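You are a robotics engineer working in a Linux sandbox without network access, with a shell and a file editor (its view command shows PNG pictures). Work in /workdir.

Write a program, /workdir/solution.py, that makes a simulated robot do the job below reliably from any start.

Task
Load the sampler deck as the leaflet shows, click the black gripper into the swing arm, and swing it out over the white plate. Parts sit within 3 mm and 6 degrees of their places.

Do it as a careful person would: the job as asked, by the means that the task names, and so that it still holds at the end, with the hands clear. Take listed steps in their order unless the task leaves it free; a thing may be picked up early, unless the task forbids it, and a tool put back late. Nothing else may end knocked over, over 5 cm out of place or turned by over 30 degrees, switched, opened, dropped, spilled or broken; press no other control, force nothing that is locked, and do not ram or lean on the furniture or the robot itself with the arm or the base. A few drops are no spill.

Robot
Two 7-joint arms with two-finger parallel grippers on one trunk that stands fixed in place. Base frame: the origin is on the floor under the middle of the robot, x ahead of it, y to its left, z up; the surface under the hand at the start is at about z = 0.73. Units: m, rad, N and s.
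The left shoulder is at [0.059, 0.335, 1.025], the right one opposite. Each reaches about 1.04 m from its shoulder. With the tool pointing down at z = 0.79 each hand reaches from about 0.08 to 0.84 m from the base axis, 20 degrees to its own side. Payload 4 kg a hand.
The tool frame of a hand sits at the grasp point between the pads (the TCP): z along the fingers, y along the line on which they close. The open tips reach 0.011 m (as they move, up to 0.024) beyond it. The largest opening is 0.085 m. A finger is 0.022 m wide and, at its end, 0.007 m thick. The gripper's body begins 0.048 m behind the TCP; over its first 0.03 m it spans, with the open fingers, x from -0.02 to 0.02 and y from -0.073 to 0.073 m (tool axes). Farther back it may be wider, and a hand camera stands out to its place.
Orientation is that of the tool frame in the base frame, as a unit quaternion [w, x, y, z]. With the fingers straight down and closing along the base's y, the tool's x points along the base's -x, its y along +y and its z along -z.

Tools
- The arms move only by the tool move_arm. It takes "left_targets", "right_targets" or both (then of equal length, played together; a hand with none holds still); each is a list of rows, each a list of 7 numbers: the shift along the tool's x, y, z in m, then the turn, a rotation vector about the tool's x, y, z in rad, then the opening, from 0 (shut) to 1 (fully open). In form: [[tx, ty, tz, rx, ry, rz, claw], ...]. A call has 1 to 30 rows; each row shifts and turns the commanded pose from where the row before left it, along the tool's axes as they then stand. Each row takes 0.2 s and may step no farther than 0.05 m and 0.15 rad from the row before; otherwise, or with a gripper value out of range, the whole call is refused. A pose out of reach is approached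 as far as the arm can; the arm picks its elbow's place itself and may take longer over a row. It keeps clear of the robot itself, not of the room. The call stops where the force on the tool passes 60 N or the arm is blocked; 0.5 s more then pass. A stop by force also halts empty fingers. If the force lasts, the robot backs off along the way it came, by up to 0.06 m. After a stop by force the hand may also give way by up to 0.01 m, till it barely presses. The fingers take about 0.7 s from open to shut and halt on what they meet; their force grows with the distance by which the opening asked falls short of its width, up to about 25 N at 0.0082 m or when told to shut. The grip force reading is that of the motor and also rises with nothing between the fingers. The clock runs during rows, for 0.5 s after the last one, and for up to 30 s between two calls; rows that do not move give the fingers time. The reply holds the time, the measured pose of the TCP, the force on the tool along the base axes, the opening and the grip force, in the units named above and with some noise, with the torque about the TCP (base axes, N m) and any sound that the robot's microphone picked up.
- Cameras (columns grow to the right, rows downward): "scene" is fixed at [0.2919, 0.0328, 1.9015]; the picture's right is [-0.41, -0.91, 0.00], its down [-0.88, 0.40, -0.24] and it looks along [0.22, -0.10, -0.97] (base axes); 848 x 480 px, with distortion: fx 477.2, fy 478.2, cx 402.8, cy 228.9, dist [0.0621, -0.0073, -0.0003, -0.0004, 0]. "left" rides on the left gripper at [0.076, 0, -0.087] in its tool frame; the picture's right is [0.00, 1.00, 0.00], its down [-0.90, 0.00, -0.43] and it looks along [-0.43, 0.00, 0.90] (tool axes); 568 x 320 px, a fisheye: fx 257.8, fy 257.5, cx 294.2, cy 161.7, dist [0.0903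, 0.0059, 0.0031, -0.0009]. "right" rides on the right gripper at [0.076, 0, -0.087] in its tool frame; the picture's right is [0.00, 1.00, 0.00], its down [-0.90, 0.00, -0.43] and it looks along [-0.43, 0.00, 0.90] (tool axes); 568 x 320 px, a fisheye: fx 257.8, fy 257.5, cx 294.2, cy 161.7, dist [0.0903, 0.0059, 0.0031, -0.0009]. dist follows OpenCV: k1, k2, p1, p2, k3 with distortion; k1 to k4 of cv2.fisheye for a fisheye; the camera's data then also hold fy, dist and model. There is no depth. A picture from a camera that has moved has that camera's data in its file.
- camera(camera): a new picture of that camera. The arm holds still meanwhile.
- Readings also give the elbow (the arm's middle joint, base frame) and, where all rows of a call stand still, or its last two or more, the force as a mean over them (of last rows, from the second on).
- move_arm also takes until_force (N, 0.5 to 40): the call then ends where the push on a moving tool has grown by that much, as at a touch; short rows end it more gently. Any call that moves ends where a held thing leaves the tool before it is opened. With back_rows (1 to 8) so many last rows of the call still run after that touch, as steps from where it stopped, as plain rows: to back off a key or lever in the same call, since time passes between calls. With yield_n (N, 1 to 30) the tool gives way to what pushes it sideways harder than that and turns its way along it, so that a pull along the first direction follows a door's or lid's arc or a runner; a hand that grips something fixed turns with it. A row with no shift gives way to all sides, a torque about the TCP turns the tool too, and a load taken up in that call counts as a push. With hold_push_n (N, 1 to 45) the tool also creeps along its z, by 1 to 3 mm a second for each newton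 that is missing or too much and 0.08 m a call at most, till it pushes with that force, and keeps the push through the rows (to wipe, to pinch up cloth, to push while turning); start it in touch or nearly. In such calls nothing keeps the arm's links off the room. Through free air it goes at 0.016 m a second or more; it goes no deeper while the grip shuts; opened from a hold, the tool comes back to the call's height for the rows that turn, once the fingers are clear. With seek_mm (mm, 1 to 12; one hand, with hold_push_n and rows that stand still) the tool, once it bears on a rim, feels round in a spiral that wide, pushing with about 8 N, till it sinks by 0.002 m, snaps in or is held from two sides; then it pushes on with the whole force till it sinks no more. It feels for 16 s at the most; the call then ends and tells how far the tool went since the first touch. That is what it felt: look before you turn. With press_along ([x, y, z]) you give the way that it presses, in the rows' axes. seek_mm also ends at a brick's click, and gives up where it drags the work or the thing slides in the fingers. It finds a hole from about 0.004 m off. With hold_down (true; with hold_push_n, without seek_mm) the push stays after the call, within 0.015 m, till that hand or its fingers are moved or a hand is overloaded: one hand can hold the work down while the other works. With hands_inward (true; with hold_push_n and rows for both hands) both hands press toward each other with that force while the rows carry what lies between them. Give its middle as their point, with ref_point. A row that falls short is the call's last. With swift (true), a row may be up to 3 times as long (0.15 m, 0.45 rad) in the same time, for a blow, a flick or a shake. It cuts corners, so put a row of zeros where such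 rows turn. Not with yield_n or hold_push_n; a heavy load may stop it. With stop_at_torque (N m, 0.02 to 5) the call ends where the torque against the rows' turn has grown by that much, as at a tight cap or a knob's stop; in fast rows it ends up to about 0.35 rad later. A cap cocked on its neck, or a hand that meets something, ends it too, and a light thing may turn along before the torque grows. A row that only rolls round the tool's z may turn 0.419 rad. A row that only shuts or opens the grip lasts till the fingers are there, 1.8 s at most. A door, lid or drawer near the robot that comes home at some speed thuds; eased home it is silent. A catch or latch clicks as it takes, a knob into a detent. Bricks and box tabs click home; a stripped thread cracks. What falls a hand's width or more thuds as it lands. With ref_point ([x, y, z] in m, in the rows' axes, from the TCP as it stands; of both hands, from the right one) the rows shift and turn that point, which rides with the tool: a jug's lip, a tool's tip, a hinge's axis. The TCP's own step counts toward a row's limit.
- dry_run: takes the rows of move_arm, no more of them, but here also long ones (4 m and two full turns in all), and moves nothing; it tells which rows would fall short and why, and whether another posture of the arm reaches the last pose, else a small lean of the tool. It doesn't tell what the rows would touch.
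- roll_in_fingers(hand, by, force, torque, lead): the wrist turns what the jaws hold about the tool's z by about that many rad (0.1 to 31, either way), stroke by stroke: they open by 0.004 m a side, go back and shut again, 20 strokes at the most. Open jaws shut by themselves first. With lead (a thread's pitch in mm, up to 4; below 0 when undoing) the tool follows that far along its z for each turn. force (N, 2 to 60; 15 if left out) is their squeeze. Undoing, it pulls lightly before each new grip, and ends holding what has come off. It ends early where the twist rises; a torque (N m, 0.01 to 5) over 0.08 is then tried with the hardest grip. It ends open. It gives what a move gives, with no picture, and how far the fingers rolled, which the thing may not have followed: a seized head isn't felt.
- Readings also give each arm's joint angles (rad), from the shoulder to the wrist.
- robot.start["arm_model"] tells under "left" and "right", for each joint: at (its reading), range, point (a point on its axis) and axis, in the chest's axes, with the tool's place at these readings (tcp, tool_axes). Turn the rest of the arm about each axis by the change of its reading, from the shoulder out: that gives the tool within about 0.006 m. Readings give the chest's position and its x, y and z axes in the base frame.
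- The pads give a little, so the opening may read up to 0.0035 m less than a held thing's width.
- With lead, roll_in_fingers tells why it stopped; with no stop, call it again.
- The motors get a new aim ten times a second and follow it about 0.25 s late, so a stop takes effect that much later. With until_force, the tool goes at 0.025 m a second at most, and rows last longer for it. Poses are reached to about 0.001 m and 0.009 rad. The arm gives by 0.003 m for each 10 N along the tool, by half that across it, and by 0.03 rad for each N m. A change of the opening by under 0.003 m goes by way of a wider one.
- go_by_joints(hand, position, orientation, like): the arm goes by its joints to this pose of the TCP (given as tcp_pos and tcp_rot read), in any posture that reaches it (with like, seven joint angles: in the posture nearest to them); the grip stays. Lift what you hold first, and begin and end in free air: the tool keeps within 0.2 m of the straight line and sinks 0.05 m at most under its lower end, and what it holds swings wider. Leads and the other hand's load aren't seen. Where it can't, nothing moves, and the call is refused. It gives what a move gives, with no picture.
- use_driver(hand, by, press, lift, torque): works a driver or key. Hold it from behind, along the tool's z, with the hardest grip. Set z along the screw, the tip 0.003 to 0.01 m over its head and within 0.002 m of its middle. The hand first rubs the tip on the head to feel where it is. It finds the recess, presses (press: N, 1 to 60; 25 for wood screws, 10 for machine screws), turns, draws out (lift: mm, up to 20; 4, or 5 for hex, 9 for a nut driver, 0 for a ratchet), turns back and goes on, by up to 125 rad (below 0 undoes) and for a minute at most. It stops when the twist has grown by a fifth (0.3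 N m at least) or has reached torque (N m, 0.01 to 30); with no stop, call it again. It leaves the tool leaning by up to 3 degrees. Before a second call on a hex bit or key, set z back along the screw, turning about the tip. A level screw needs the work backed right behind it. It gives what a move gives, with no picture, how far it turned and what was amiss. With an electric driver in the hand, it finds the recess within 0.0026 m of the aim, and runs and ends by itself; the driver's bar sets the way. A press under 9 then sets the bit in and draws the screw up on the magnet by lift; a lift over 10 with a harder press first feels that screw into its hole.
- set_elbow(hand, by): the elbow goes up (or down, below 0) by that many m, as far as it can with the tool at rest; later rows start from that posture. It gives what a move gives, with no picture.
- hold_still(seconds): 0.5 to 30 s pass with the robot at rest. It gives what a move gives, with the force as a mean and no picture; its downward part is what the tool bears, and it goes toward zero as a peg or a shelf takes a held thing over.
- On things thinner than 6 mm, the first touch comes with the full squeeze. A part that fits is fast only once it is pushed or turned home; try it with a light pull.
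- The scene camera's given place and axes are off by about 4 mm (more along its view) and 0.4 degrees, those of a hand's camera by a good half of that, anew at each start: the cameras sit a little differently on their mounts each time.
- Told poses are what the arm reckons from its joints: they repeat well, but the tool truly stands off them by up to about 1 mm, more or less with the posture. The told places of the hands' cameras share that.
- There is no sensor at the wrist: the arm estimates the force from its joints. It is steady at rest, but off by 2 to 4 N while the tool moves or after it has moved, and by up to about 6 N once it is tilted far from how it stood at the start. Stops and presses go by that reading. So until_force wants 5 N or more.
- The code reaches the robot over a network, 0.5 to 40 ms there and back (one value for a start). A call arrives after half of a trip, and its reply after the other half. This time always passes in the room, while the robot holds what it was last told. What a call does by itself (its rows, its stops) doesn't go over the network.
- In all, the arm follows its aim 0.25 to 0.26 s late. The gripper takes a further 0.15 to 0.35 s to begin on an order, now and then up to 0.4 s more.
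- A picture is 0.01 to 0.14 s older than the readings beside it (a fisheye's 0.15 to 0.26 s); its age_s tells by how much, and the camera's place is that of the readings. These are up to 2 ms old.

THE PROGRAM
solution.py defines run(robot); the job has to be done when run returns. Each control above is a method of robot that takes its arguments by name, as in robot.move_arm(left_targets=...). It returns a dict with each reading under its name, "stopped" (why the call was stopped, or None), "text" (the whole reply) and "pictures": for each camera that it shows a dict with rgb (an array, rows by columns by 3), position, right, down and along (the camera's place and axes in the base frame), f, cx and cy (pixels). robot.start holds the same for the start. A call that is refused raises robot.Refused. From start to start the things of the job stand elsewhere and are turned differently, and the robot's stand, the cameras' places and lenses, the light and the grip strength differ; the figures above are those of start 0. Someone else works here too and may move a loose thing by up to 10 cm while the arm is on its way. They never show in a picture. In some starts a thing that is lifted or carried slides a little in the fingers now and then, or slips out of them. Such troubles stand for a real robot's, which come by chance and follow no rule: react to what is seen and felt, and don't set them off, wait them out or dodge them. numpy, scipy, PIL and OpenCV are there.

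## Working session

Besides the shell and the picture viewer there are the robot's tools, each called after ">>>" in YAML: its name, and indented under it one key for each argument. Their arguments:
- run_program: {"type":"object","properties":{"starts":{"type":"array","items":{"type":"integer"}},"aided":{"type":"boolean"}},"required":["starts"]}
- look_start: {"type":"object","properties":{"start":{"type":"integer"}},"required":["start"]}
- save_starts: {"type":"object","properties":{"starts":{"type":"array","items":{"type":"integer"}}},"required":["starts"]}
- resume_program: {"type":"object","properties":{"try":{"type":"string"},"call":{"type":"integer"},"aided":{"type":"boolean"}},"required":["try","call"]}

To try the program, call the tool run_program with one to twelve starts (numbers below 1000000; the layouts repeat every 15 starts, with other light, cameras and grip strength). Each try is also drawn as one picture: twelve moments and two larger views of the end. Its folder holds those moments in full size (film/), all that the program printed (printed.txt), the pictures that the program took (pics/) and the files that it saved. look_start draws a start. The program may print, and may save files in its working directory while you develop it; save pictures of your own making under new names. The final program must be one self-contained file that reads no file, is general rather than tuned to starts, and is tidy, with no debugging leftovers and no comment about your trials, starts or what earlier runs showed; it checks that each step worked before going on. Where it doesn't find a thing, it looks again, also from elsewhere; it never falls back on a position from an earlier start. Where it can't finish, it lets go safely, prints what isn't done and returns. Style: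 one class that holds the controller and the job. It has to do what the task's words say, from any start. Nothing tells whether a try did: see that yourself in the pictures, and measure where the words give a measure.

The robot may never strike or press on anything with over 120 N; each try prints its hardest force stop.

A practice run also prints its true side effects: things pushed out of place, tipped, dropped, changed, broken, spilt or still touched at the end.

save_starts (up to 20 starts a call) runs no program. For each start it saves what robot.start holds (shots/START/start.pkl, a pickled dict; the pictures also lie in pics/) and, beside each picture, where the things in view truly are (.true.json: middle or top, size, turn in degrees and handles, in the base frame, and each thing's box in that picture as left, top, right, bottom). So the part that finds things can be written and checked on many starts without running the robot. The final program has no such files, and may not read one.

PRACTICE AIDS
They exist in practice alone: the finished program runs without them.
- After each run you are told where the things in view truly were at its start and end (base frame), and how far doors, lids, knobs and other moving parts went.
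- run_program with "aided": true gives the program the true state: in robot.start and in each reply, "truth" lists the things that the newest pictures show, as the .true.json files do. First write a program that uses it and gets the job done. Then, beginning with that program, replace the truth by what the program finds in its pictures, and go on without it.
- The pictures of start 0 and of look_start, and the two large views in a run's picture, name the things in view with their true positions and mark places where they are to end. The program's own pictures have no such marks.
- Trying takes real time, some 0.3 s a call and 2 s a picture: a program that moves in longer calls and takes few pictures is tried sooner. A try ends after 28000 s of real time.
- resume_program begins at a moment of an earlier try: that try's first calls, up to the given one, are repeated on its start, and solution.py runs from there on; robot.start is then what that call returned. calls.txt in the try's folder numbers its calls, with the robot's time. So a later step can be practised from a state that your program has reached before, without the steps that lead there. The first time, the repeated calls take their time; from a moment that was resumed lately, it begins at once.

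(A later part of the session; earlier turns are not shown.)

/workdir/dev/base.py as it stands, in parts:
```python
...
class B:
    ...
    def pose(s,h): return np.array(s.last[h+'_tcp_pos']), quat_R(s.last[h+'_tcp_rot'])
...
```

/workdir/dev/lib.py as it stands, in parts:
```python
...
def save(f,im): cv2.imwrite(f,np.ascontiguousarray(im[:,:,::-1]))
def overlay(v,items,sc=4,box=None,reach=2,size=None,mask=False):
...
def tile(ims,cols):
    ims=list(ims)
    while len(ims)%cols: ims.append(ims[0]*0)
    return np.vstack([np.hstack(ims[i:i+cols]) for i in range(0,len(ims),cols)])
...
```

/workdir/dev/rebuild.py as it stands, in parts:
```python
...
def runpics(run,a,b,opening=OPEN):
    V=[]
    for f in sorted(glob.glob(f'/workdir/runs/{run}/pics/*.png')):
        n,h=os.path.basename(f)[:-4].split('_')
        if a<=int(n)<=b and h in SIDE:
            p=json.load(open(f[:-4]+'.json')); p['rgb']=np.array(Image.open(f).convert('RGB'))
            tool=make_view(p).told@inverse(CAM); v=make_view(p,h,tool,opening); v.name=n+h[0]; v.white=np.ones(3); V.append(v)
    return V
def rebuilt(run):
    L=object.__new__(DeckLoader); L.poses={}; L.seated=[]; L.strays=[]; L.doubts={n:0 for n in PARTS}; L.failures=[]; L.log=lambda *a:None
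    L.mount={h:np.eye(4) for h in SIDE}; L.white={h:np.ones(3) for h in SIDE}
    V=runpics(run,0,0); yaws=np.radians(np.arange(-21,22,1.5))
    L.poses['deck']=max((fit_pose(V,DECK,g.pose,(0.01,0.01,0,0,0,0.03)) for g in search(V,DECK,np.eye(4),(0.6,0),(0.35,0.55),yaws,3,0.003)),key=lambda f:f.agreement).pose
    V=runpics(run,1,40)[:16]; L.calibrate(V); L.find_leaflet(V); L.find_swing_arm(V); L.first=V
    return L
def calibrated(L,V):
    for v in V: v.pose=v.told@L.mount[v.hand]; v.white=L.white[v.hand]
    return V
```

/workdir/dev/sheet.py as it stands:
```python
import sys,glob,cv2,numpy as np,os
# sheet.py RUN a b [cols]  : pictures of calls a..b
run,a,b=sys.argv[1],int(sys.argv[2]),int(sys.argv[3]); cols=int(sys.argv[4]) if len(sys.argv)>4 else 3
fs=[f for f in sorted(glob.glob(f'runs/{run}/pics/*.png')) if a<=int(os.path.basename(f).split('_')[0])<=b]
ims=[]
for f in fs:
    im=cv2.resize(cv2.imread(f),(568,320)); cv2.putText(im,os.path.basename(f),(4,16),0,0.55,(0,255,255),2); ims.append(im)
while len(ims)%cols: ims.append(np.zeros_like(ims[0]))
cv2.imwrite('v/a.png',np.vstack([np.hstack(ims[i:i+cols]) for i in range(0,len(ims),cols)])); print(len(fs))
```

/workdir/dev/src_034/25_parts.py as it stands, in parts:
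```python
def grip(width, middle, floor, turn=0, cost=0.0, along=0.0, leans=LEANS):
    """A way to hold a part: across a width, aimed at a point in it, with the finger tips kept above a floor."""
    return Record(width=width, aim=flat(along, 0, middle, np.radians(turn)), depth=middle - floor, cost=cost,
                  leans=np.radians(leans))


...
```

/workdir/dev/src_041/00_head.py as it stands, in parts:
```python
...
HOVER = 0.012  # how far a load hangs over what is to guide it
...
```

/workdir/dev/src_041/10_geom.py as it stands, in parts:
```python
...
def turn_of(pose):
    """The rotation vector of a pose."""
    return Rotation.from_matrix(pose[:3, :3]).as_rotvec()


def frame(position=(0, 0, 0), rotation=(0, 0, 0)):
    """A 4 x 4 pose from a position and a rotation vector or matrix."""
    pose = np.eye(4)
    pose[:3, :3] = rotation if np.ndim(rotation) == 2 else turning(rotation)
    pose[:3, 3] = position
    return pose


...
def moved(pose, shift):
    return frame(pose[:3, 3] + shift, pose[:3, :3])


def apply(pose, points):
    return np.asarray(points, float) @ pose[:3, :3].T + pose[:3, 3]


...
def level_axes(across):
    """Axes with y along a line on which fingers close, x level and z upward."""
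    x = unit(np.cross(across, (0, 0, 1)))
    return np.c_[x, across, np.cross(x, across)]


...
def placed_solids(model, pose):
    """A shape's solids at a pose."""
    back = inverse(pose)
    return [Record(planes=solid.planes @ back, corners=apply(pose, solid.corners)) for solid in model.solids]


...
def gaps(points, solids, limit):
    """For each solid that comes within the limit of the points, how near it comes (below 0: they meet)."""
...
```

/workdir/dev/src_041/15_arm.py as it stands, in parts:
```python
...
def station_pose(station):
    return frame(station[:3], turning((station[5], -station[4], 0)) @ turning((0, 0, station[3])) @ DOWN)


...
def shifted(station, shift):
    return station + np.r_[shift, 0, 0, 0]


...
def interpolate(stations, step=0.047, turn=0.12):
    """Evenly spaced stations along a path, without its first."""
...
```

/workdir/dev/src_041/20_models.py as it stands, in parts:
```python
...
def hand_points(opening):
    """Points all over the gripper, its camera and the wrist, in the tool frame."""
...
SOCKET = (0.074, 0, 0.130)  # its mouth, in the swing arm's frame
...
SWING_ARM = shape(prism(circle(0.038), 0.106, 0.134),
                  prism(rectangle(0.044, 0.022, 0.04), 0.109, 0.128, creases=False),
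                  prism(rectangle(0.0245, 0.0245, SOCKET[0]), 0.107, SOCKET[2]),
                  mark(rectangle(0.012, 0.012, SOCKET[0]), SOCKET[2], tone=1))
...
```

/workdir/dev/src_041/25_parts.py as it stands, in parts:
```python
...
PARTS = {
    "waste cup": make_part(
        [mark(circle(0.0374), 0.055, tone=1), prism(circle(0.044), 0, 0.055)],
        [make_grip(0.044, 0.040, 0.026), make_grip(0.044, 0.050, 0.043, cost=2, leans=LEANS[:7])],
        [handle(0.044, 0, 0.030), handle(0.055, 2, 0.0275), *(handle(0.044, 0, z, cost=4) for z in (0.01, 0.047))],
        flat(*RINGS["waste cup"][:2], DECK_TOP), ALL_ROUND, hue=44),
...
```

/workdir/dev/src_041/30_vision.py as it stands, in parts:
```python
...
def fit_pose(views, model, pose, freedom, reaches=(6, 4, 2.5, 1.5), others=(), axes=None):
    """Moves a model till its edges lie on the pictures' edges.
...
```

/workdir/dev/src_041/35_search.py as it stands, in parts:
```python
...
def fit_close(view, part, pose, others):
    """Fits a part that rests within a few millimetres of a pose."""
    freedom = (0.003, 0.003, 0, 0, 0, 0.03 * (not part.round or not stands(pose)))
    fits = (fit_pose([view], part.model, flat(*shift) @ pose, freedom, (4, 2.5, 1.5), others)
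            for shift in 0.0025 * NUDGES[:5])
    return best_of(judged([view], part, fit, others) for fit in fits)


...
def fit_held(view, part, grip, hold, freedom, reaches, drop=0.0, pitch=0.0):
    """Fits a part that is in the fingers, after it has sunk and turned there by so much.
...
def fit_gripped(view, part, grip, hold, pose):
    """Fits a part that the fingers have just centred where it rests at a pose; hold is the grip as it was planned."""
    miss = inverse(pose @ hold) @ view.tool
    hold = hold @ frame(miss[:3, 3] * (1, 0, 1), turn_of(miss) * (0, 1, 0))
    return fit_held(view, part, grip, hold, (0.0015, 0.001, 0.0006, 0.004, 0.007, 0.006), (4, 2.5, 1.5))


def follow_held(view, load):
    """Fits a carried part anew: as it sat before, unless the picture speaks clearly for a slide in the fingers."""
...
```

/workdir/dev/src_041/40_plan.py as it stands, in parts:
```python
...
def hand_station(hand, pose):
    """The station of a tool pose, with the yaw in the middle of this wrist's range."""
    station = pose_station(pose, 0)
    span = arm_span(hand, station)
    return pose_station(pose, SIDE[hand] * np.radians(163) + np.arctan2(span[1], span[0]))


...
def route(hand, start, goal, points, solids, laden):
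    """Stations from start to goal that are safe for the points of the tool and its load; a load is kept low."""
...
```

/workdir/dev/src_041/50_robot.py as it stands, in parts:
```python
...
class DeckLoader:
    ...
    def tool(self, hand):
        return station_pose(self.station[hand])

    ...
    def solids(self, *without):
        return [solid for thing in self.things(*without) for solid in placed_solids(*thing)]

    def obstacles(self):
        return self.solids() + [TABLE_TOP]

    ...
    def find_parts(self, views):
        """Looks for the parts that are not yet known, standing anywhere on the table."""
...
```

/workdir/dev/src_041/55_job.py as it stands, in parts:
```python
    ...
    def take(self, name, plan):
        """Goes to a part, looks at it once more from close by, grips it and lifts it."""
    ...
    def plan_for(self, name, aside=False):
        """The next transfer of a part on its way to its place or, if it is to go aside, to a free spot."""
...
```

View /workdir/v/b.png

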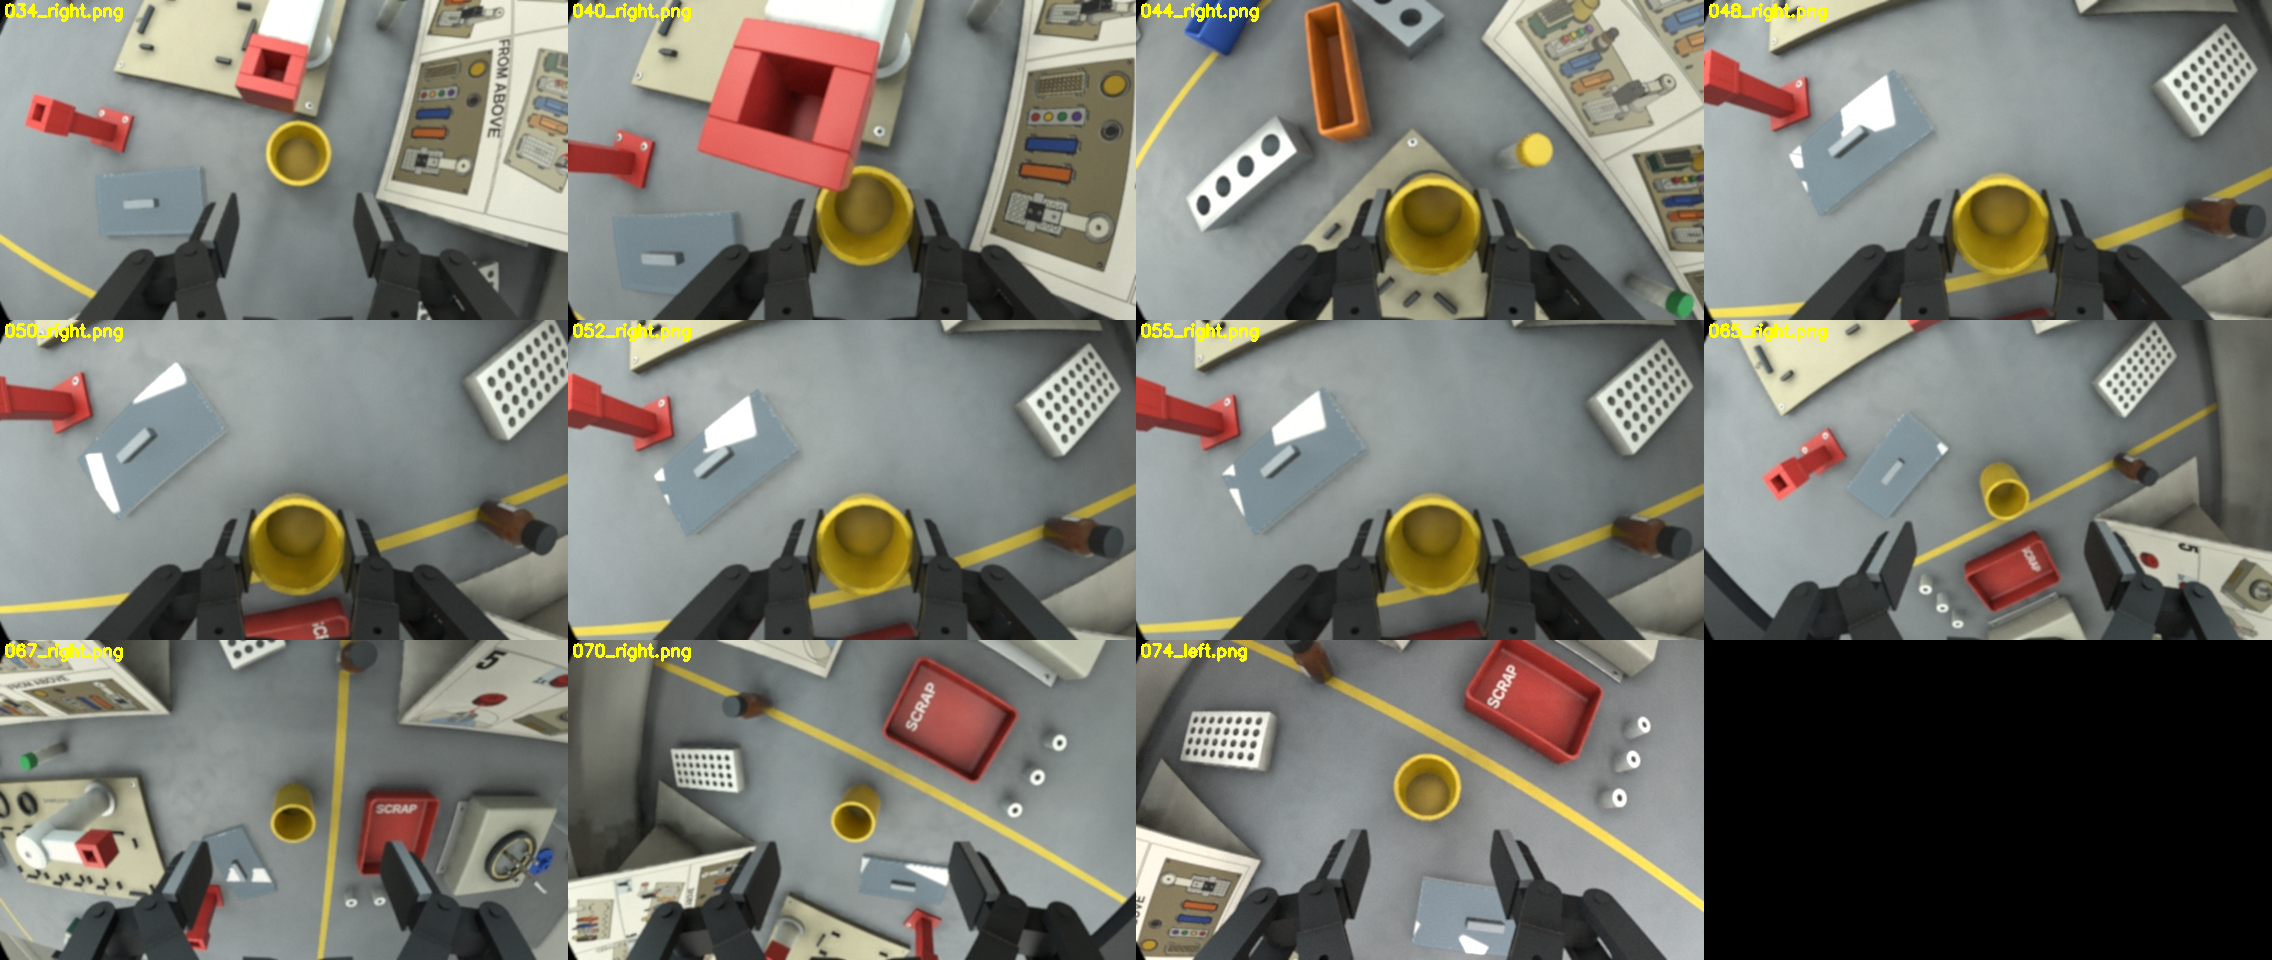

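```bash
cd /workdir && sed -n 1,243p src/35_search.py
```

```text
# ---------------------------------------------------------------- finding and following parts

def edge_directions(views, xs, ys, height):
    """The pictures' edges laid on a level grid, as complex numbers of twice their direction, averaged."""
    points = np.stack([*np.meshgrid(xs, ys), np.full((len(ys), len(xs)), height)], -1)
    total, seen = np.zeros(points.shape[:2], complex), np.zeros(points.shape[:2])
    for view in views:
        pixels = project(view, points)
        sight = view.pose[:3, 3] - points
        weight = in_sight(view, pixels) * (unit(sight)[..., 2].clip(0) * 0.3 / np.linalg.norm(sight, axis=-1)) ** 2
        level = np.log(lookup(view.image, pixels) + 40)
        slope = cv2.Sobel(level, -1, 1, 0) + 1j * cv2.Sobel(level, -1, 0, 1)
        doubled = (slope ** 2).sum(2)
        total += weight * doubled / (np.abs(doubled) + 0.25)
        seen += weight
    return total / (seen + 0.15)


def search(views, model, rest, centre, span, yaws, count, cell=0.002):
    """Poses on the table, best first, where the pictures show edges like the model's seen from above."""
    xs, ys = (np.arange(c - s, c + s, cell) for c, s in zip(centre, span))
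    rows = model.edges
    up = rest[2, :3]
    front_a, front_b = rows[:, 6:9] @ up > 0.01, rows[:, 9:12] @ up > 0.01
    rows = rows[np.where(rows[:, 15] > 0, front_a | front_b, front_a ^ front_b) & (np.abs(rows[:, 3:6] @ up) < 0.3)]
    rows = rows[~hidden(rows[:, :3], 10 * up, model.solids)]
    points, tangents = apply(rest, rows[:, :3]), rows[:, 3:6] @ rest[:3, :3].T
    places, normals = points[:, 0] + 1j * points[:, 1], 1j * tangents[:, 0] - tangents[:, 1]
    levels = (points[:, 2] / 0.004).round()
    layers = [levels == level for level in np.unique(levels) if np.mean(levels == level) > 0.08]
    size = [cv2.getOptimalDFTSize(len(axis) + int(np.abs(places).max() / cell)) for axis in (ys, xs)]
    blur = np.exp(-12 * (np.fft.fftfreq(size[0])[:, None] ** 2 + np.fft.fftfreq(size[1]) ** 2))
    spectra = [fft2(edge_directions(views, xs, ys, TABLE + points[layer, 2].mean()), size) * blur for layer in layers]
    scores = []
    for yaw in yaws:
        turned = places * np.exp(1j * yaw) / cell
        overlap = 0
        for layer, spectrum in zip(layers, spectra):
            kernel = np.zeros(size, np.complex64)
            np.add.at(kernel, (turned[layer].imag.round().astype(int), turned[layer].real.round().astype(int)),
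                      (normals[layer] * np.exp(1j * yaw)) ** 2)
            overlap = overlap + spectrum * fft2(kernel).conj()
        scores.append(ifft2(overlap).real[:len(ys), :len(xs)] / len(places))
    best, which = np.max(scores, 0).astype(np.float32), np.argmax(scores, 0)
    peaks = np.argwhere((best == cv2.dilate(best, np.ones((7, 7), np.uint8))) & (best > 0.04))
    peaks = sorted(peaks, key=lambda peak: -best[tuple(peak)])[:count]
    return [Record(pose=flat(xs[j], ys[i], TABLE, yaws[which[i, j]]) @ rest, score=best[i, j]) for i, j in peaks]


def white_balance(views, points):
    """The colour cast of a camera, taken from the grey table at the given points."""
    pixels = [project(view, points) for view in views]
    colours = np.concatenate([lookup(view.image, p[None])[0][in_sight(view, p)] for view, p in zip(views, pixels)])
    return np.median(colours / colours.mean(1, keepdims=True), 0)


def colour_share(views, part, pose, others=()):
    """How much of a part's painted piece has the part's hue in the pictures; what glare has paled counts half."""
    if part.hue is None:
        return 1.0
    points = apply(pose, part.core)
    others = [*others, *placed_solids(part.model, pose)[:-1]]
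    matches = []
    for view in views:
        pixels = project(view, points)
        colours = np.float32(lookup(view.image, pixels[None]) / view.white / 255)
        hue, saturation, value = cv2.cvtColor(colours, cv2.COLOR_RGB2HSV)[0].T
        paled = (value > 0.85) & (saturation > 0.04)
        alike = (np.abs(wrap(hue - part.hue, 360)) < 17) * np.where(saturation > part.saturation, 1, paled / 2)
        matches += list(alike[in_sight(view, pixels) & unobstructed(view, points, others)])
    return (sum(matches) + 1) / (len(matches) + 2)


def nearest_views(views, pose, count=4):
    """The views that show a place from nearest by."""
    corners = pose[:3, 3] + list(product((-0.02, 0.02), (-0.02, 0.02), (0, 0.04)))
    views = [view for view in views if in_sight(view, project(view, corners)).any()]
    return sorted(views, key=lambda view: np.linalg.norm(view.pose[:3, 3] - pose[:3, 3]))[:count]


def judged(views, part, fit, others):
    """Adds the merit of a part's fit: how well its edges and its colour agree, and how much of it shows."""
    fit.merit = fit.agreement * colour_share(views, part, fit.pose, others) ** 0.5 * min(fit.count / 25, 1)
    return fit


def best_of(fits):
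    return max(fits, key=lambda fit: fit.merit, default=NOTHING)


def likeliest(fits):
    """The fit for which most edges speak, counted by how far its merit is above chance; upright ones are favoured."""
    return max(fits, key=lambda fit: (fit.merit - FOUND) * fit.count * (1.1 if stands(fit.pose) else 1),
               default=NOTHING)


def has_room(part, pose, solids):
    """Tells whether a part could be at a pose without reaching into other things."""
    return gaps(apply(pose, np.r_[part.core, part.points]), solids, 0.001).min() > -0.005


def settled(part, pose, solids, step):
    """The pose in which a part comes to rest, level or propped on solids that stand up to a step above its foot."""
    points, middle = apply(pose, np.r_[part.model.corners, part.model.edges[:, :3]]), apply(pose, part.middle)
    arms = (points - middle)[:, :2]
    ground = ground_under(points[:, :2] - 0.0025 * unit(arms), solids, points[:, 2].min() + step)
    rise, slope_x, slope_y = linprog((1, 0, 0), -np.c_[np.ones(len(arms)), arms], points[:, 2] - ground,
                                     bounds=[(None, None), (-0.5, 0.5), (-0.5, 0.5)]).x
    return frame(middle + (0, 0, rise), (slope_y, -slope_x, 0)) @ moved(pose, -middle)


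def fallen_poses(part, pose, solids):
    """The poses near a level one in which a part could have come to rest."""
    level, propped = (settled(part, pose, solids, step) for step in (0.002, 0.028))
    rests = [level, propped] if pose_distance(level, propped) > 0.003 else [level]
    return [rest for rest in rests if abs(apply(rest - pose, part.middle)[2]) < 0.014]


def locate(views, part, centre, span, others, rest=None):
    """The best fit of a part within span of the centre: upright on the table, or fallen and near a way to rest."""
    fallen, rest = rest is not None, np.eye(4) if rest is None else rest
    alike = len(part.turns) if abs(rest[2, 2]) > 0.99 else 1
    yaws = [0] if alike > 2 else np.radians(np.arange(0, 360 / alike, 4))
    freedom = (0.004, 0.004, 0, 0, 0, 0.05 * (len(yaws) > 1))
    fits = []
    for guess in search(views, part.model, rest, centre, span, yaws, 40):
        near = nearest_views(views, guess.pose)
        for pose in fallen_poses(part, guess.pose, others) if fallen else [guess.pose]:
            if has_room(part, pose, others) and colour_share(near, part, pose, others) > 0.3:
                fits.append(judged(near, part, fit_pose(near, part.model, pose, freedom, (3, 2, 1.5), others), others))
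        if len(fits) >= 5:
            break
    return best_of(fits)


def fit_close(view, part, pose, others):
    """Fits a part that rests within a few millimetres of a pose."""
    freedom = (0.003, 0.003, 0, 0, 0, 0.03 * (not part.round or not stands(pose)))
    fits = (fit_pose([view], part.model, flat(*shift) @ pose, freedom, (4, 2.5, 1.5), others)
            for shift in 0.0025 * NUDGES[:5])
    return best_of(judged([view], part, fit, others) for fit in fits)


def is_gone(view, part, pose, others):
    """Tells whether a picture shows a place clearly, and no part there."""
    points = apply(pose, part.points)
    shown = np.mean(in_sight(view, project(view, points)) & unobstructed(view, points, others))
    near = np.linalg.norm((pose - view.pose)[:3, 3]) < 0.42
    return near and shown > 0.7 and fit_close(view, part, pose, others).merit < FAINT


def fit_held(view, part, grip, hold, freedom, reaches, drop=0.0, pitch=0.0):
    """Fits a part that is in the fingers, after it has sunk and turned there by so much.

    hold is the tool's pose in the part's frame. freedom is given along and about these axes: level across the
    fingers, the line on which they close, upward.
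    """
    pose = view.tool @ inverse(hold)
    axes = frame((pose @ grip.aim)[:3, 3], level_axes(view.tool[:3, 1]))
    pose = axes @ frame((0, 0, -drop), (0, pitch, 0)) @ inverse(axes) @ pose
    fit = judged([view], part, fit_pose([view], part.model, pose, freedom, reaches, axes=axes), ())
    fit.hold = inverse(fit.pose) @ view.tool
    return fit


def fit_gripped(view, part, grip, hold, pose):
    """Fits a part that the fingers have just centred where it rests at a pose; hold is the grip as it was planned."""
    miss = inverse(pose @ hold) @ view.tool
    hold = hold @ frame(miss[:3, 3] * (1, 0, 1), turn_of(miss) * (0, 1, 0))
    return fit_held(view, part, grip, hold, (0.0015, 0.001, 0.0006, 0.004, 0.007, 0.006), (4, 2.5, 1.5))


def follow_held(view, load):
    """Fits a carried part anew: as it sat before, unless the picture speaks clearly for a slide in the fingers."""
    def slid(drop, pitch=0.0):
        freedom = ((0.0008, 0.0003, 0.001, 0.002, 0.018, 0.002) if pitch
                   else (0.0002, 0.0003, 0.0004, 0.003, 0.002, 0.003))
        return fit_held(view, load.part, load.grip, load.hold, freedom, (4 if pitch else 2.5, 1.5), drop, pitch)

    best = slid(0)
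    sunk = best_of(slid(drop) for drop in np.arange(0.0015, 0.027, 0.0012))
    if sunk.merit > best.merit + 0.1:
        best = sunk
    if load.may_turn and best.merit < 0.85 * load.merit:
        turned = best_of(slid(drop, side * pitch) for drop in (0, 0.003, 0.006, 0.01, 0.014)
                         for pitch in (0.04, 0.08, 0.13, 0.19, 0.26, 0.35, 0.45) for side in (1, -1))
        if turned.merit > 1.3 * best.merit:
            best = turned
    return best


def fit_resting(views, part, pose, others, tilt=0.03):
    """Fits a part near a pose, free to lie a little high or aslant."""
    yaw = tilt * (not part.round or not stands(pose))
    fit = fit_pose(views, part.model, pose, (0.002, 0.002, 0.002, tilt, tilt, yaw), (5, 3, 1.5), others)
    return judged(views, part, fit, others)


def polished(views, part, fit, others):
    """Tilts and shifts the fit of a fallen part for as long as that clearly betters it."""
    while fit.merit < SURE:
        middle = apply(fit.pose, part.middle)
        steps = [frame(middle + (*shift, 0), (*tilt, 0)) @ frame(-middle)
                 for nudge in NUDGES[:5] for shift, tilt in ((0.004 * nudge, (0, 0)), ((0, 0), 0.08 * nudge))]
        better = best_of(fit_resting(views, part, step @ fit.pose, others, 0.06) for step in steps[1:])
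        if better.merit < fit.merit + 0.08:
            break
        fit = better
    return fit


def unexplained(view, known):
    """A view without those of its edges that belong to a known shape."""
    match, taken = match_edges(view, known, np.eye(4), 2), np.zeros(view.clear.shape, np.uint8)
    for pixel in match.target[match.weight > 0.3] if match else ():
        cv2.circle(taken, pixel.round().astype(int), 2, 1, -1)
    return Record(**{**vars(view), "clear": view.clear & (taken == 0)})


def locate_fallen(views, part, centre, span, deck, others):
    """The best fit of a part that stands or lies near a centre, on the deck or on what that holds."""
    fits = []
    for rest in [rest for rest in resting_ways(part) if stands(rest) or way_up(part, rest)]:
        for level in (0, DECK_TOP, 0.03, 0.05):
            area = (deck[:2, 3], DECK_SIZE / 2 + 0.04) if level else (centre, span)
            fits.append(locate(views, part, *area, others, moved(rest, (0, 0, level))))
        if fits[0].merit > SURE:
            break
    middle = part.core.mean(0)
    turn_over = frame(middle, (np.pi, 0, 0)) @ frame(-middle)
    refined = []
    for fit in sorted((fit for fit in fits if fit.count), key=lambda fit: -fit.merit * fit.count ** 0.3)[:4]:
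        near = nearest_views(views, fit.pose)
        fit = polished(near, part, fit, others)
        refined += [fit, fit_resting(near, part, fit.pose @ turn_over, others)] if part.handles else [fit]
    return likeliest(fit for fit in refined if fit.merit > FOUND and has_room(part, fit.pose, [*others, TABLE_TOP]))


def resting_ways(part):
    """Poses in which a part can rest on a level ground, upright first."""
    middle = part.middle
    if part.round:
        ups = [(0, 1, 0), (0, 0, -1)]
```

```bash
cd /workdir && cat src/30_vision.py; sed -n 1,46p src/00_head.py
```

```text
# ---------------------------------------------------------------- pictures

def make_view(picture, hand=None, tool=None, opening=OPEN):
    """A picture with its camera; told is the camera's pose as reported, pose the one after calibration."""
    u, _, v = np.linalg.svd(np.c_[picture["right"], picture["down"], picture["along"]])
    told = frame(picture["position"], u @ v)
    view = Record(hand=hand, tool=tool, told=told, pose=told, fisheye=picture["model"] == "fisheye",
                  focal=np.array([picture["f"], picture["fy"]]), centre=np.array([picture["cx"], picture["cy"]]),
                  dist=np.array(picture["dist"], float), rgb=np.asarray(picture["rgb"], np.uint8))
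    view.image = cv2.GaussianBlur(view.rgb.astype(np.float32), (0, 0), 0.6)
    blind = (cv2.blur(view.rgb.max(2), (5, 5)) < 3).astype(np.uint8)
    if hand:
        for piece in finger_outlines(opening):
            pixels = project(view, apply(tool, piece)).round().astype(np.int32)
            cv2.fillConvexPoly(blind, cv2.convexHull(pixels), 1)
    blind[[0, -1]] = 1
    blind[:, [0, -1]] = 1
    view.clear = cv2.dilate(blind, np.ones((7, 7), np.uint8)) == 0
    return view


def project(view, points, pose=None):
    """The pixels at which a view shows points; a pose stands in for that of its camera."""
    pose = view.pose if pose is None else pose
    q = (np.asarray(points, float) - pose[:3, 3]) @ pose[:3, :3]
    radius = np.hypot(q[..., 0], q[..., 1]) + 1e-12
    angle = np.minimum(np.arctan2(radius, q[..., 2]), 1.5)
    k = view.dist
    if view.fisheye:
        s = angle * angle
        bent = angle * (1 + s * (k[0] + s * (k[1] + s * (k[2] + s * k[3]))))
    else:
        slope = np.minimum(np.tan(angle), 1.6)
        bent = slope * (1 + slope ** 2 * (k[0] + slope ** 2 * k[1]))
    return q[..., :2] * (bent / radius)[..., None] * view.focal + view.centre


def in_sight(view, pixels):
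    """Which of the pixels lie within the picture and beside the fingers."""
    height, width = view.clear.shape
    column = np.clip(pixels[..., 0].round(), 0, width - 1).astype(int)
    row = np.clip(pixels[..., 1].round(), 0, height - 1).astype(int)
    return view.clear[row, column]


def lookup(image, pixels):
    """The image's values at sub-pixel places, given as rows of places."""
    pixels = pixels.astype(np.float32)
    return cv2.remap(image, pixels[..., 0], pixels[..., 1], cv2.INTER_LINEAR, borderMode=cv2.BORDER_REPLICATE)


def unobstructed(view, points, solids):
    """Which of the points none of the solids hides."""
    eye = view.pose[:3, 3]
    low, high = np.r_[points, [eye]].min(0), np.r_[points, [eye]].max(0)
    between = [solid for solid in solids if (solid.corners.min(0) < high).all() and (solid.corners.max(0) > low).all()]
    return ~hidden(points, eye, between, -0.001)


def match_edges(view, model, pose, reach, others=()):
    """For each visible point on the model's edges, the picture's edge within reach pixels across it."""
    eye = apply(inverse(pose), view.pose[:3, 3])
    rows = model.edges
    sight = unit(eye - rows[:, :3])
    front_a, front_b = (rows[:, 6:9] * sight).sum(1) > 0, (rows[:, 9:12] * sight).sum(1) > 0
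    index = np.flatnonzero(np.where(rows[:, 15] > 0, front_a | front_b, front_a ^ front_b))
    index = index[in_sight(view, project(view, apply(pose, rows[index, :3])))]
    index = index[~hidden(rows[index, :3], eye, model.solids)]
    index = index[unobstructed(view, apply(pose, rows[index, :3]), others)]
    if len(index) < 4:
        return None
    rows = rows[index]
    pixels = project(view, apply(pose, rows[:, :3]))
    along = unit(project(view, apply(pose, rows[:, :3] + 1e-3 * rows[:, 3:6])) - pixels)
    across = along[:, ::-1] * (1, -1)
    across *= np.where(((project(view, apply(pose, rows[:, 12:15])) - pixels) * across).sum(1) > 0, -1, 1)[:, None]
    steps = np.arange(-int(2 * reach) - 2, int(2 * reach) + 3) / 2
    line = pixels[:, None] + steps[:, None] * across[:, None]
    profile = sum(lookup(view.image, line + shift * along[:, None]) for shift in (-1, 0, 1)) / 3
    slope = (profile[:, 2:] - profile[:, :-2]) / (profile[:, 1:-1].mean(2, keepdims=True) + 60) * 180
    strength = np.linalg.norm(slope, axis=2) * (slope.sum(2) * rows[:, 16:17] >= 0)
    before, here, after = strength[:, :-2], strength[:, 1:-1], strength[:, 2:]
    steps = steps[2:-2]
    merit = np.sqrt(here) * (here >= before) * (here > after) * np.exp(-(steps / reach) ** 2)
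    each, best = np.arange(len(rows)), merit.argmax(1)
    before, here, after = before[each, best], here[each, best], after[each, best]
    offset = steps[best] + 0.25 * np.clip((after - before) / (2 * here - before - after + 1e-6), -1, 1)
    weight = np.clip((here - 3) / 12, 0, 1) * (merit[each, best] > 0)
    return Record(view=view, index=index, points=rows[:, :3], across=across, offset=offset, weight=weight,
                  target=pixels + offset[:, None] * across)


def edge_errors(match, pose, camera=None):
    """By how many pixels the model's edges miss those matched to them."""
    return ((project(match.view, apply(pose, match.points), camera) - match.target) * match.across).sum(1)


def robust_solve(errors, weight, start, sigma, scale, rounds=3):
    """Least squares that discounts errors over scale pixels; sigma is each unknown's prior spread about 0."""
    x = start.copy()
    for _ in range(rounds):
        error = errors(x)
        slopes = np.array([(errors(x + 1e-5 * step) - error) / 1e-5 for step in np.eye(len(x))]).T
        trust = weight / (1 + (error / scale) ** 2) ** 2 / PIXEL_NOISE ** 2
        normal = slopes.T @ (slopes * trust[:, None]) + np.diag(sigma ** -2.0)
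        x -= np.linalg.solve(normal, slopes.T @ (trust * error) + x / sigma ** 2)
    return x


def fit_pose(views, model, pose, freedom, reaches=(6, 4, 2.5, 1.5), others=(), axes=None):
    """Moves a model till its edges lie on the pictures' edges.

    freedom is how far it may be off along and about each of the axes (0: held); these are the base's
    axes through the model's origin unless given. The result tells the share of edges that agree.
    """
    axes = frame(pose[:3, 3]) if axes is None else axes
    local = inverse(axes) @ pose
    sigma = np.array(freedom, float)
    free = sigma > 0

    def posed(x):
        full = np.zeros(6)
        full[free] = x
        return axes @ frame(full[:3], full[3:]) @ local

    def errors(x):
        trial = posed(x)
        return np.concatenate([edge_errors(match, trial) for match in matches])

    x = np.zeros(free.sum())
    for reach in reaches:
        matches = [m for m in (match_edges(view, model, posed(x), reach, others) for view in views) if m]
        if not matches:
            return Record(pose=pose, agreement=0.0, count=0)
        weight = np.concatenate([match.weight for match in matches])
        x = robust_solve(errors, weight, x, sigma[free], 0.6 * reach)
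    agreement = float(np.mean(weight * np.exp(-(errors(x) / 0.9) ** 2)))
    return Record(pose=posed(x), agreement=agreement, count=len(weight))


"""Loads a sampler deck as its leaflet shows, clicks the gripper into the swing arm and swings it over the plate.

Every thing is known by a model of its edges. The models are searched for in the pictures of the hand cameras and
fitted to them; the deck serves to calibrate these cameras. Each transfer is planned against the models, watched by
the camera of the hand that makes it and checked afterwards. Lengths are in m and angles in rad unless noted; a pose
is a 4 x 4 matrix, in the robot's base frame unless noted.
"""

from contextlib import suppress
from functools import lru_cache
from itertools import combinations, permutations, product
from types import SimpleNamespace as Record

import cv2
import numpy as np
from numpy.linalg import inv as inverse
from scipy.fft import fft2, ifft2
from scipy.optimize import linprog
from scipy.spatial import ConvexHull
from scipy.spatial.transform import Rotation

TABLE = 0.730  # the height of the table
OPEN = 0.085  # the widest opening of the fingers

# Moving
SETTLE = 4  # rows at rest before a picture
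STANDOFF = 0.07  # how far a hand stands back from a grip while it looks
HOVER = 0.012  # how far a load hangs over what is to guide it
CLEARANCE = 0.018  # the distance kept from things on the way
CRUISE = 0.89  # the height at which an empty hand prefers to travel
BOWS = (0, 0.06, -0.06, 0.12, -0.12, 0.19, -0.19)  # sideways detours
LEANS = (0, 10, -10, 20, -20, 30, -30, 38, -38, 46, -46, 54)  # degrees by which a hand may lean in a grip
AWKWARD = 6.0  # a transfer that costs more than this may go by way of a free spot
NUDGES = np.array([(0, 0), (-1, 0), (1, 0), (0, 1), (0, -1), (-2, 0), (2, 0)])  # small steps round a place

# Seeing; the merit of a fit goes from 0 to 1
FAINT, FOUND, LIKELY, SURE = 0.2, 0.3, 0.38, 0.72
NOTHING = Record(pose=np.eye(4), merit=0.0, count=0)
PIXEL_NOISE = 1.0

# Checking
SEATED = 0.004  # how far any corner of a part on its place may be off
AT_STOP = 0.03  # how far the swing arm may stand from its stop
GOES = 12  # transfers allowed for one part, those to free spots included
```

```bash
cd /workdir && cat > dev/t44.py <<'E'
exec(open('/workdir/dev/rebuild.py').read())
R='041_start125'; L=rebuilt(R); L.find_parts(L.first); n='waste cup'; P=PARTS[n]
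plan=L.plan_for(n); print(plan.hand,plan.grip.width,plan.grip.depth,plan.final,np.degrees(np.arccos(-plan.hold[2,2])))
v=calibrated(L,runpics(R,34,34,plan.take.opening))[0]; pose=fit_close(v,P,L.poses[n],L.solids(n,'deck')).pose
V=calibrated(L,runpics(R,40,55,0.0435))
fit=fit_gripped(V[0],P,plan.grip,plan.hold,pose@plan.take.turn); print('grip',fit.merit,fit.count,(fit.hold-plan.hold)[:3,3])
load=Record(name=n,part=P,hand=plan.hand,grip=plan.grip,hold=fit.hold,first_hold=fit.hold,merit=fit.merit,may_turn=False)
ims=[overlay(V[0],[(P.model,fit.pose)],size=480)]
for v in V[1:3]:
    f=follow_held(v,load); print(v.name,f.merit,f.agreement,f.count,(f.hold-load.hold)[:3,3]); ims.append(overlay(v,[(P.model,f.pose)],size=480))
    g=fit_held(v,P,plan.grip,load.hold,(0.003,0.001,0.004,0.004,0.05,0.0),(6,4,2.5,1.5)); print('free',g.merit,(g.hold-load.hold)[:3,3],np.degrees(turn_of(inverse(load.hold)@g.hold)))
    for d in (0,.002,.004,.006):
      print(d,[round(fit_held(v,P,plan.grip,load.hold,(0.0008,0.0003,0.001,0.002,0.018,0.002),(4,1.5),d,p).merit,2) for p in (-.26,-.19,-.13,-.08,-.04,0,.04,.08,.13,.19,.26)])
save('/workdir/v/a.png',tile(ims,3))
E
python3 dev/t44.py
```

```text
right 0.044 0.014000000000000002 True 29.99999999999998
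grip 0.689812003409759 31 [ 0.0001 -0.0003 -0.001 ]
044r 0.0889145671499033 0.08981727625423322 31 [-0.  0. -0.]
free 0.3543600136255639 [ 0.0008  0.0006 -0.0062] [0.0048 0.8054 0.0028]
0 [np.float64(0.18), np.float64(0.19), np.float64(0.2), np.float64(0.2), np.float64(0.14), np.float64(0.1), np.float64(0.17), np.float64(0.44), np.float64(0.32), np.float64(0.32), np.float64(0.31)]
0.002 [np.float64(0.19), np.float64(0.18), np.float64(0.16), np.float64(0.14), np.float64(0.09), np.float64(0.06), np.float64(0.17), np.float64(0.46), np.float64(0.29), np.float64(0.28), np.float64(0.35)]
0.004 [np.float64(0.16), np.float64(0.18), np.float64(0.15), np.float64(0.14), np.float64(0.09), np.float64(0.05), np.float64(0.09), np.float64(0.44), np.float64(0.29), np.float64(0.24), np.float64(0.38)]
0.006 [np.float64(0.15), np.float64(0.15), np.float64(0.14), np.float64(0.13), np.float64(0.09), np.float64(0.06), np.float64(0.11), np.float64(0.42), np.float64(0.26), np.float64(0.23), np.float64(0.34)]
048r 0.09788715090069307 0.09888095456130133 31 [-0.  0. -0.]
free 0.12421843938549383 [-0.0002 -0.0003 -0.0022] [-0.0027  0.3912 -0.0016]
0 [np.float64(0.01), np.float64(0.02), np.float64(0.1), np.float64(0.1), np.float64(0.12), np.float64(0.1), np.float64(0.13), np.float64(0.07), np.float64(0.09), np.float64(0.14), np.float64(0.25)]
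0.002 [np.float64(0.02), np.float64(0.02), np.float64(0.03), np.float64(0.05), np.float64(0.06), np.float64(0.08), np.float64(0.09), np.float64(0.06), np.float64(0.08), np.float64(0.1), np.float64(0.3)]
0.004 [np.float64(0.02), np.float64(0.03), np.float64(0.04), np.float64(0.05), np.float64(0.05), np.float64(0.04), np.float64(0.04), np.float64(0.03), np.float64(0.09), np.float64(0.14), np.float64(0.28)]
0.006 [np.float64(0.03), np.float64(0.02), np.float64(0.04), np.float64(0.04), np.float64(0.03), np.float64(0.03), np.float64(0.04), np.float64(0.02), np.float64(0.05), np.float64(0.17), np.float64(0.24)]
```

View /workdir/v/a.png

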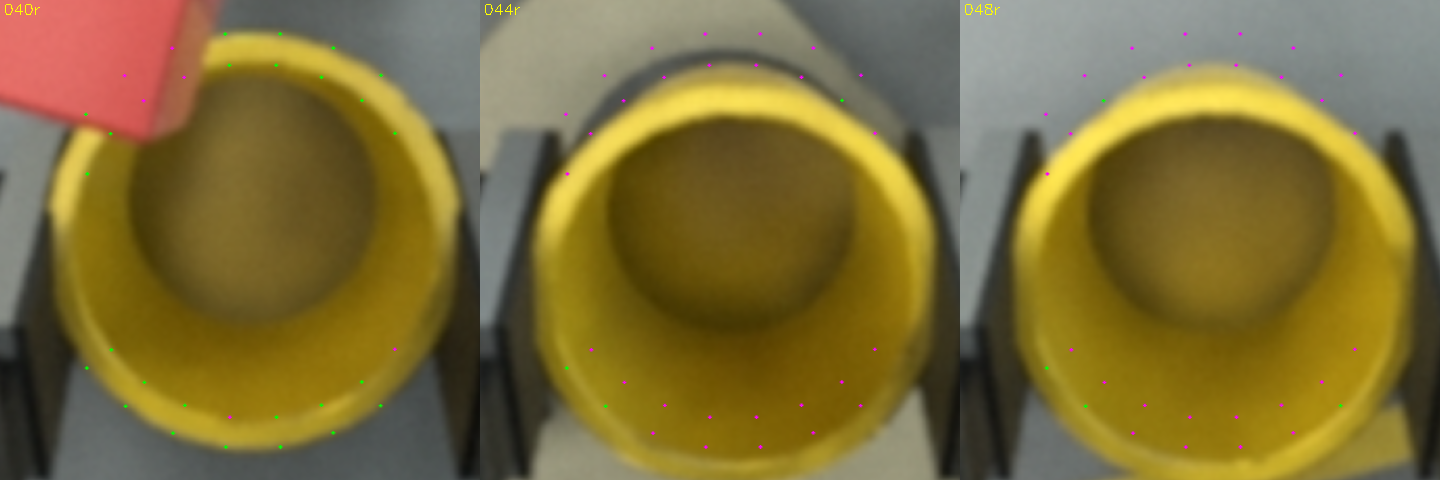

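```bash
cd /workdir && cat > dev/t45.py <<'E'
exec(open('/workdir/dev/rebuild.py').read())
R='041_start125'; L=rebuilt(R); L.find_parts(L.first); n='waste cup'; P=PARTS[n]
plan=L.plan_for(n); h=plan.hand
v=calibrated(L,runpics(R,34,34,plan.take.opening))[0]; pose=fit_close(v,P,L.poses[n],L.solids(n,'deck')).pose
print(pose[:3,3],L.poses['swing arm'][:3,3],SOCKET)
del L.poses[n]
a=shifted(hand_station(h,pose@plan.take.turn@plan.hold),(0,0,HOVER+0.007))
c=hand_station(h,moved(plan.leave.pose@plan.leave.turn@plan.hold,(0,0,P.depth+HOVER)))
hp=hand_points(0.044)[::2]; lp=apply(inverse(plan.hold),np.r_[P.points,P.points-(0,0,.008)])
print(len(P.points))
r=route(h,a,c,np.r_[hp,lp],L.obstacles(),True); print(np.array([a,*r]))
dense=np.array([(0.022*np.cos(t),0.022*np.sin(t),z) for t in np.arange(0,6.28,.1) for z in np.arange(0,.0551,.005)]); dp=apply(inverse(plan.hold),dense)
arm=placed_solids(SWING_ARM,L.poses['swing arm'])
for s in interpolate([a,*r],0.008,0.06)[:30]:
    T=station_pose(s); print(s, 'hand %.4f load %.4f dense %.4f'%tuple(gaps(apply(T,p),arm,0.05).min() for p in (hp,lp,dp)))
E
python3 dev/t45.py; sed -n 30,46p runs/041_start125/calls.txt; grep -n "SWING_ARM" -A8 src/20_models.py | head -30
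```

```text
[ 0.6738 -0.0732  0.73  ] [0.654  0.0254 0.73  ] (0.074, 0, 0.13)
184
[[ 0.6755 -0.0794  0.8001 -1.309  -0.1355  0.5058]
 [ 0.6189 -0.136   0.8081 -1.309  -0.1355  0.5058]
 [ 0.6189 -0.136   0.8501 -1.309  -0.1355  0.5058]
 [ 0.4407  0.0734  0.8501 -1.8335  0.1177  0.4376]
 [ 0.6419  0.2609  0.8501 -2.3581  0.3709  0.3695]
 [ 0.6419  0.2609  0.8121 -2.3581  0.3709  0.3695]]
[ 0.6703 -0.0845  0.8008 -1.309  -0.1355  0.5058] hand 0.0218 load 0.0323 dense 0.0323
[ 0.6652 -0.0897  0.8015 -1.309  -0.1355  0.5058] hand 0.0202 load 0.0315 dense 0.0315
[ 0.66   -0.0948  0.8023 -1.309  -0.1355  0.5058] hand 0.0196 load 0.0308 dense 0.0308
[ 0.6549 -0.1     0.803  -1.309  -0.1355  0.5058] hand 0.0248 load 0.0301 dense 0.0301
[ 0.6498 -0.1051  0.8037 -1.309  -0.1355  0.5058] hand 0.0270 load 0.0294 dense 0.0294
[ 0.6446 -0.1102  0.8045 -1.309  -0.1355  0.5058] hand 0.0322 load 0.0286 dense 0.0286
[ 0.6395 -0.1154  0.8052 -1.309  -0.1355  0.5058] hand 0.0363 load 0.0279 dense 0.0279
[ 0.6343 -0.1205  0.8059 -1.309  -0.1355  0.5058] hand 0.0374 load 0.0314 dense 0.0315
[ 0.6292 -0.1257  0.8066 -1.309  -0.1355  0.5058] hand 0.0401 load 0.0366 dense 0.0367
[ 0.624  -0.1308  0.8074 -1.309  -0.1355  0.5058] hand 0.0453 load 0.0417 dense 0.0418
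[ 0.6189 -0.136   0.8081 -1.309  -0.1355  0.5058] hand 0.0500 load 0.0469 dense 0.0470
[ 0.6189 -0.136   0.8151 -1.309  -0.1355  0.5058] hand 0.0500 load 0.0469 dense 0.0470
[ 0.6189 -0.136   0.8221 -1.309  -0.1355  0.5058] hand 0.0500 load 0.0469 dense 0.0470
[ 0.6189 -0.136   0.8291 -1.309  -0.1355  0.5058] hand 0.0500 load 0.0469 dense 0.0470
[ 0.6189 -0.136   0.8361 -1.309  -0.1355  0.5058] hand 0.0500 load 0.0469 dense 0.0470
[ 0.6189 -0.136   0.8431 -1.309  -0.1355  0.5058] hand 0.0500 load 0.0469 dense 0.0470
[ 0.6189 -0.136   0.8501 -1.309  -0.1355  0.5058] hand 0.0500 load 0.0469 dense 0.0470
[ 0.6138 -0.13    0.8501 -1.324  -0.1283  0.5038] hand 0.0448 load 0.0409 dense 0.0410
[ 0.6087 -0.124   0.8501 -1.339  -0.121   0.5019] hand 0.0393 load 0.0349 dense 0.0350
[ 0.6036 -0.118   0.8501 -1.354  -0.1138  0.4999] hand 0.0337 load 0.0311 dense 0.0309
[ 0.5985 -0.112   0.8501 -1.3689 -0.1066  0.498 ] hand 0.0281 load 0.0302 dense 0.0294
[ 0.5934 -0.106   0.8501 -1.3839 -0.0993  0.496 ] hand 0.0225 load 0.0294 dense 0.0300
[ 0.5883 -0.1001  0.8501 -1.3989 -0.0921  0.4941] hand 0.0231 load 0.0325 dense 0.0324
[ 0.5833 -0.0941  0.8501 -1.4139 -0.0849  0.4921] hand 0.0225 load 0.0373 dense 0.0372
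[ 0.5782 -0.0881  0.8501 -1.4289 -0.0776  0.4902] hand 0.0171 load 0.0423 dense 0.0423
[ 0.5731 -0.0821  0.8501 -1.4439 -0.0704  0.4882] hand 0.0180 load 0.0474 dense 0.0473
[ 0.568  -0.0761  0.8501 -1.4589 -0.0632  0.4863] hand 0.0212 load 0.0500 dense 0.0500
[ 0.5629 -0.0701  0.8501 -1.4739 -0.0559  0.4844] hand 0.0214 load 0.0500 dense 0.0500
[ 0.5578 -0.0642  0.8501 -1.4888 -0.0487  0.4824] hand 0.0229 load 0.0500 dense 0.0500
[ 0.5527 -0.0582  0.8501 -1.5038 -0.0415  0.4805] hand 0.0275 load 0.0500 dense 0.0500
30 64.2 s move_arm
31 66.9 s move_arm
32 69.4 s move_arm
33 69.5 s camera
34 70.4 s move_arm
35 80.6 s move_arm
36 80.6 s camera
37 81.8 s move_arm
38 87.0 s move_arm
39 87.1 s camera
40 89.3 s move_arm
41 89.3 s camera
42 91.5 s move_arm
43 91.5 s camera
44 93.4 s move_arm
45 93.4 s camera
46 94.7 s move_arm
94:SWING_ARM = shape(prism(circle(0.038), 0.106, 0.134),
95-                  prism(rectangle(0.044, 0.022, 0.04), 0.109, 0.128, creases=False),
96-                  prism(rectangle(0.0245, 0.0245, SOCKET[0]), 0.107, SOCKET[2]),
97-                  mark(rectangle(0.012, 0.012, SOCKET[0]), SOCKET[2], tone=1))
98-POST = shape(prism(rectangle(0.044, 0.044), 0, 0.007), prism(rectangle(0.025, 0.025), 0, 0.091))
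99-# What the hands keep clear of round the deck: the red post, the bench's other gear and its back
100-FIXTURES = [(POST, flat(-0.09, -0.235)),
101-            block((0.145, 0.185), (0.219, 0.351), 0.024), block((-0.228, -0.142), (0.465, 0.7), 0.12),
102-            block((-0.14, -0.02), (0.525, 0.7), 0.12), block((-0.1, 0.09), (-0.57, -0.435), 0.03),
```

```bash
cd /workdir && cat >> dev/t44.py <<'E'
print('----')
for v in V[1:4]:
    pose=v.tool@inverse(load.hold); axes=frame((pose@plan.grip.aim)[:3,3],level_axes(v.tool[:3,1])); res=[]
    for dx in np.arange(-.006,.0061,.002):
      for d in (-.002,0,.003,.006):
        for p in (-.2,-.1,0,.1,.2,.3,.4):
            q=axes@frame((dx,0,-d),(0,p,0))@inverse(axes)@pose
            f=fit_pose([v],P.model,q,(0.002,0.0005,0.002,0.003,0.04,0.0),(3,1.5),axes=axes); D=inverse(axes)@f.pose@inverse(pose)@axes
            res.append((round(f.agreement,2),f.count,np.round(D[:3,3]*1000,1).tolist(),round(np.degrees(turn_of(D)[1]),1)))
    print(v.name,'toolx in axes',np.round(axes[:3,:3].T@v.tool[:3,0],2)); [print('  ',r) for r in sorted(res,reverse=True)[:6]]
E
python3 dev/t44.py | sed -n '/----/,$p'
```

```text
----
044r toolx in axes [-0.86 -0.    0.51]
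   (0.88, 68, [4.2, 0.2, -1.0], np.float64(4.4))
   (0.87, 67, [4.2, 0.1, -0.8], np.float64(4.4))
   (0.87, 67, [4.2, 0.1, -0.9], np.float64(4.4))
   (0.87, 67, [4.2, 0.1, -1.1], np.float64(4.4))
   (0.73, 33, [4.7, 0.2, -1.3], np.float64(1.6))
   (0.72, 34, [4.9, 0.2, -1.6], np.float64(1.3))
048r toolx in axes [-0.86  0.    0.5 ]
   (0.86, 68, [4.3, 0.1, -0.9], np.float64(4.1))
   (0.84, 67, [4.3, 0.0, -0.9], np.float64(4.0))
   (0.84, 67, [4.3, 0.0, -1.0], np.float64(4.0))
   (0.84, 67, [4.3, 0.0, -1.3], np.float64(4.0))
   (0.72, 34, [5.3, 0.1, -2.2], np.float64(0.1))
   (0.72, 34, [5.0, 0.1, -1.6], np.float64(1.0))
050r toolx in axes [-0.96 -0.    0.26]
   (0.83, 67, [4.3, -0.0, 0.6], np.float64(4.2))
   (0.82, 67, [4.3, -0.0, 0.4], np.float64(4.3))
   (0.81, 67, [4.4, -0.0, 0.3], np.float64(4.3))
   (0.81, 66, [4.3, 0.0, 0.6], np.float64(4.3))
   (0.81, 66, [4.3, 0.0, 0.4], np.float64(4.3))
   (0.8, 34, [5.5, 0.1, -0.3], np.float64(0.4))
```

```bash
cd /workdir && python dev/sheet.py 041_start129 117 169 4 && python3 -c "
import cv2; im=cv2.imread('v/a.png'); cv2.imwrite('v/a.png',cv2.resize(im,None,fx=0.75,fy=0.75,interpolation=cv2.INTER_AREA))"
```

```text
14
```

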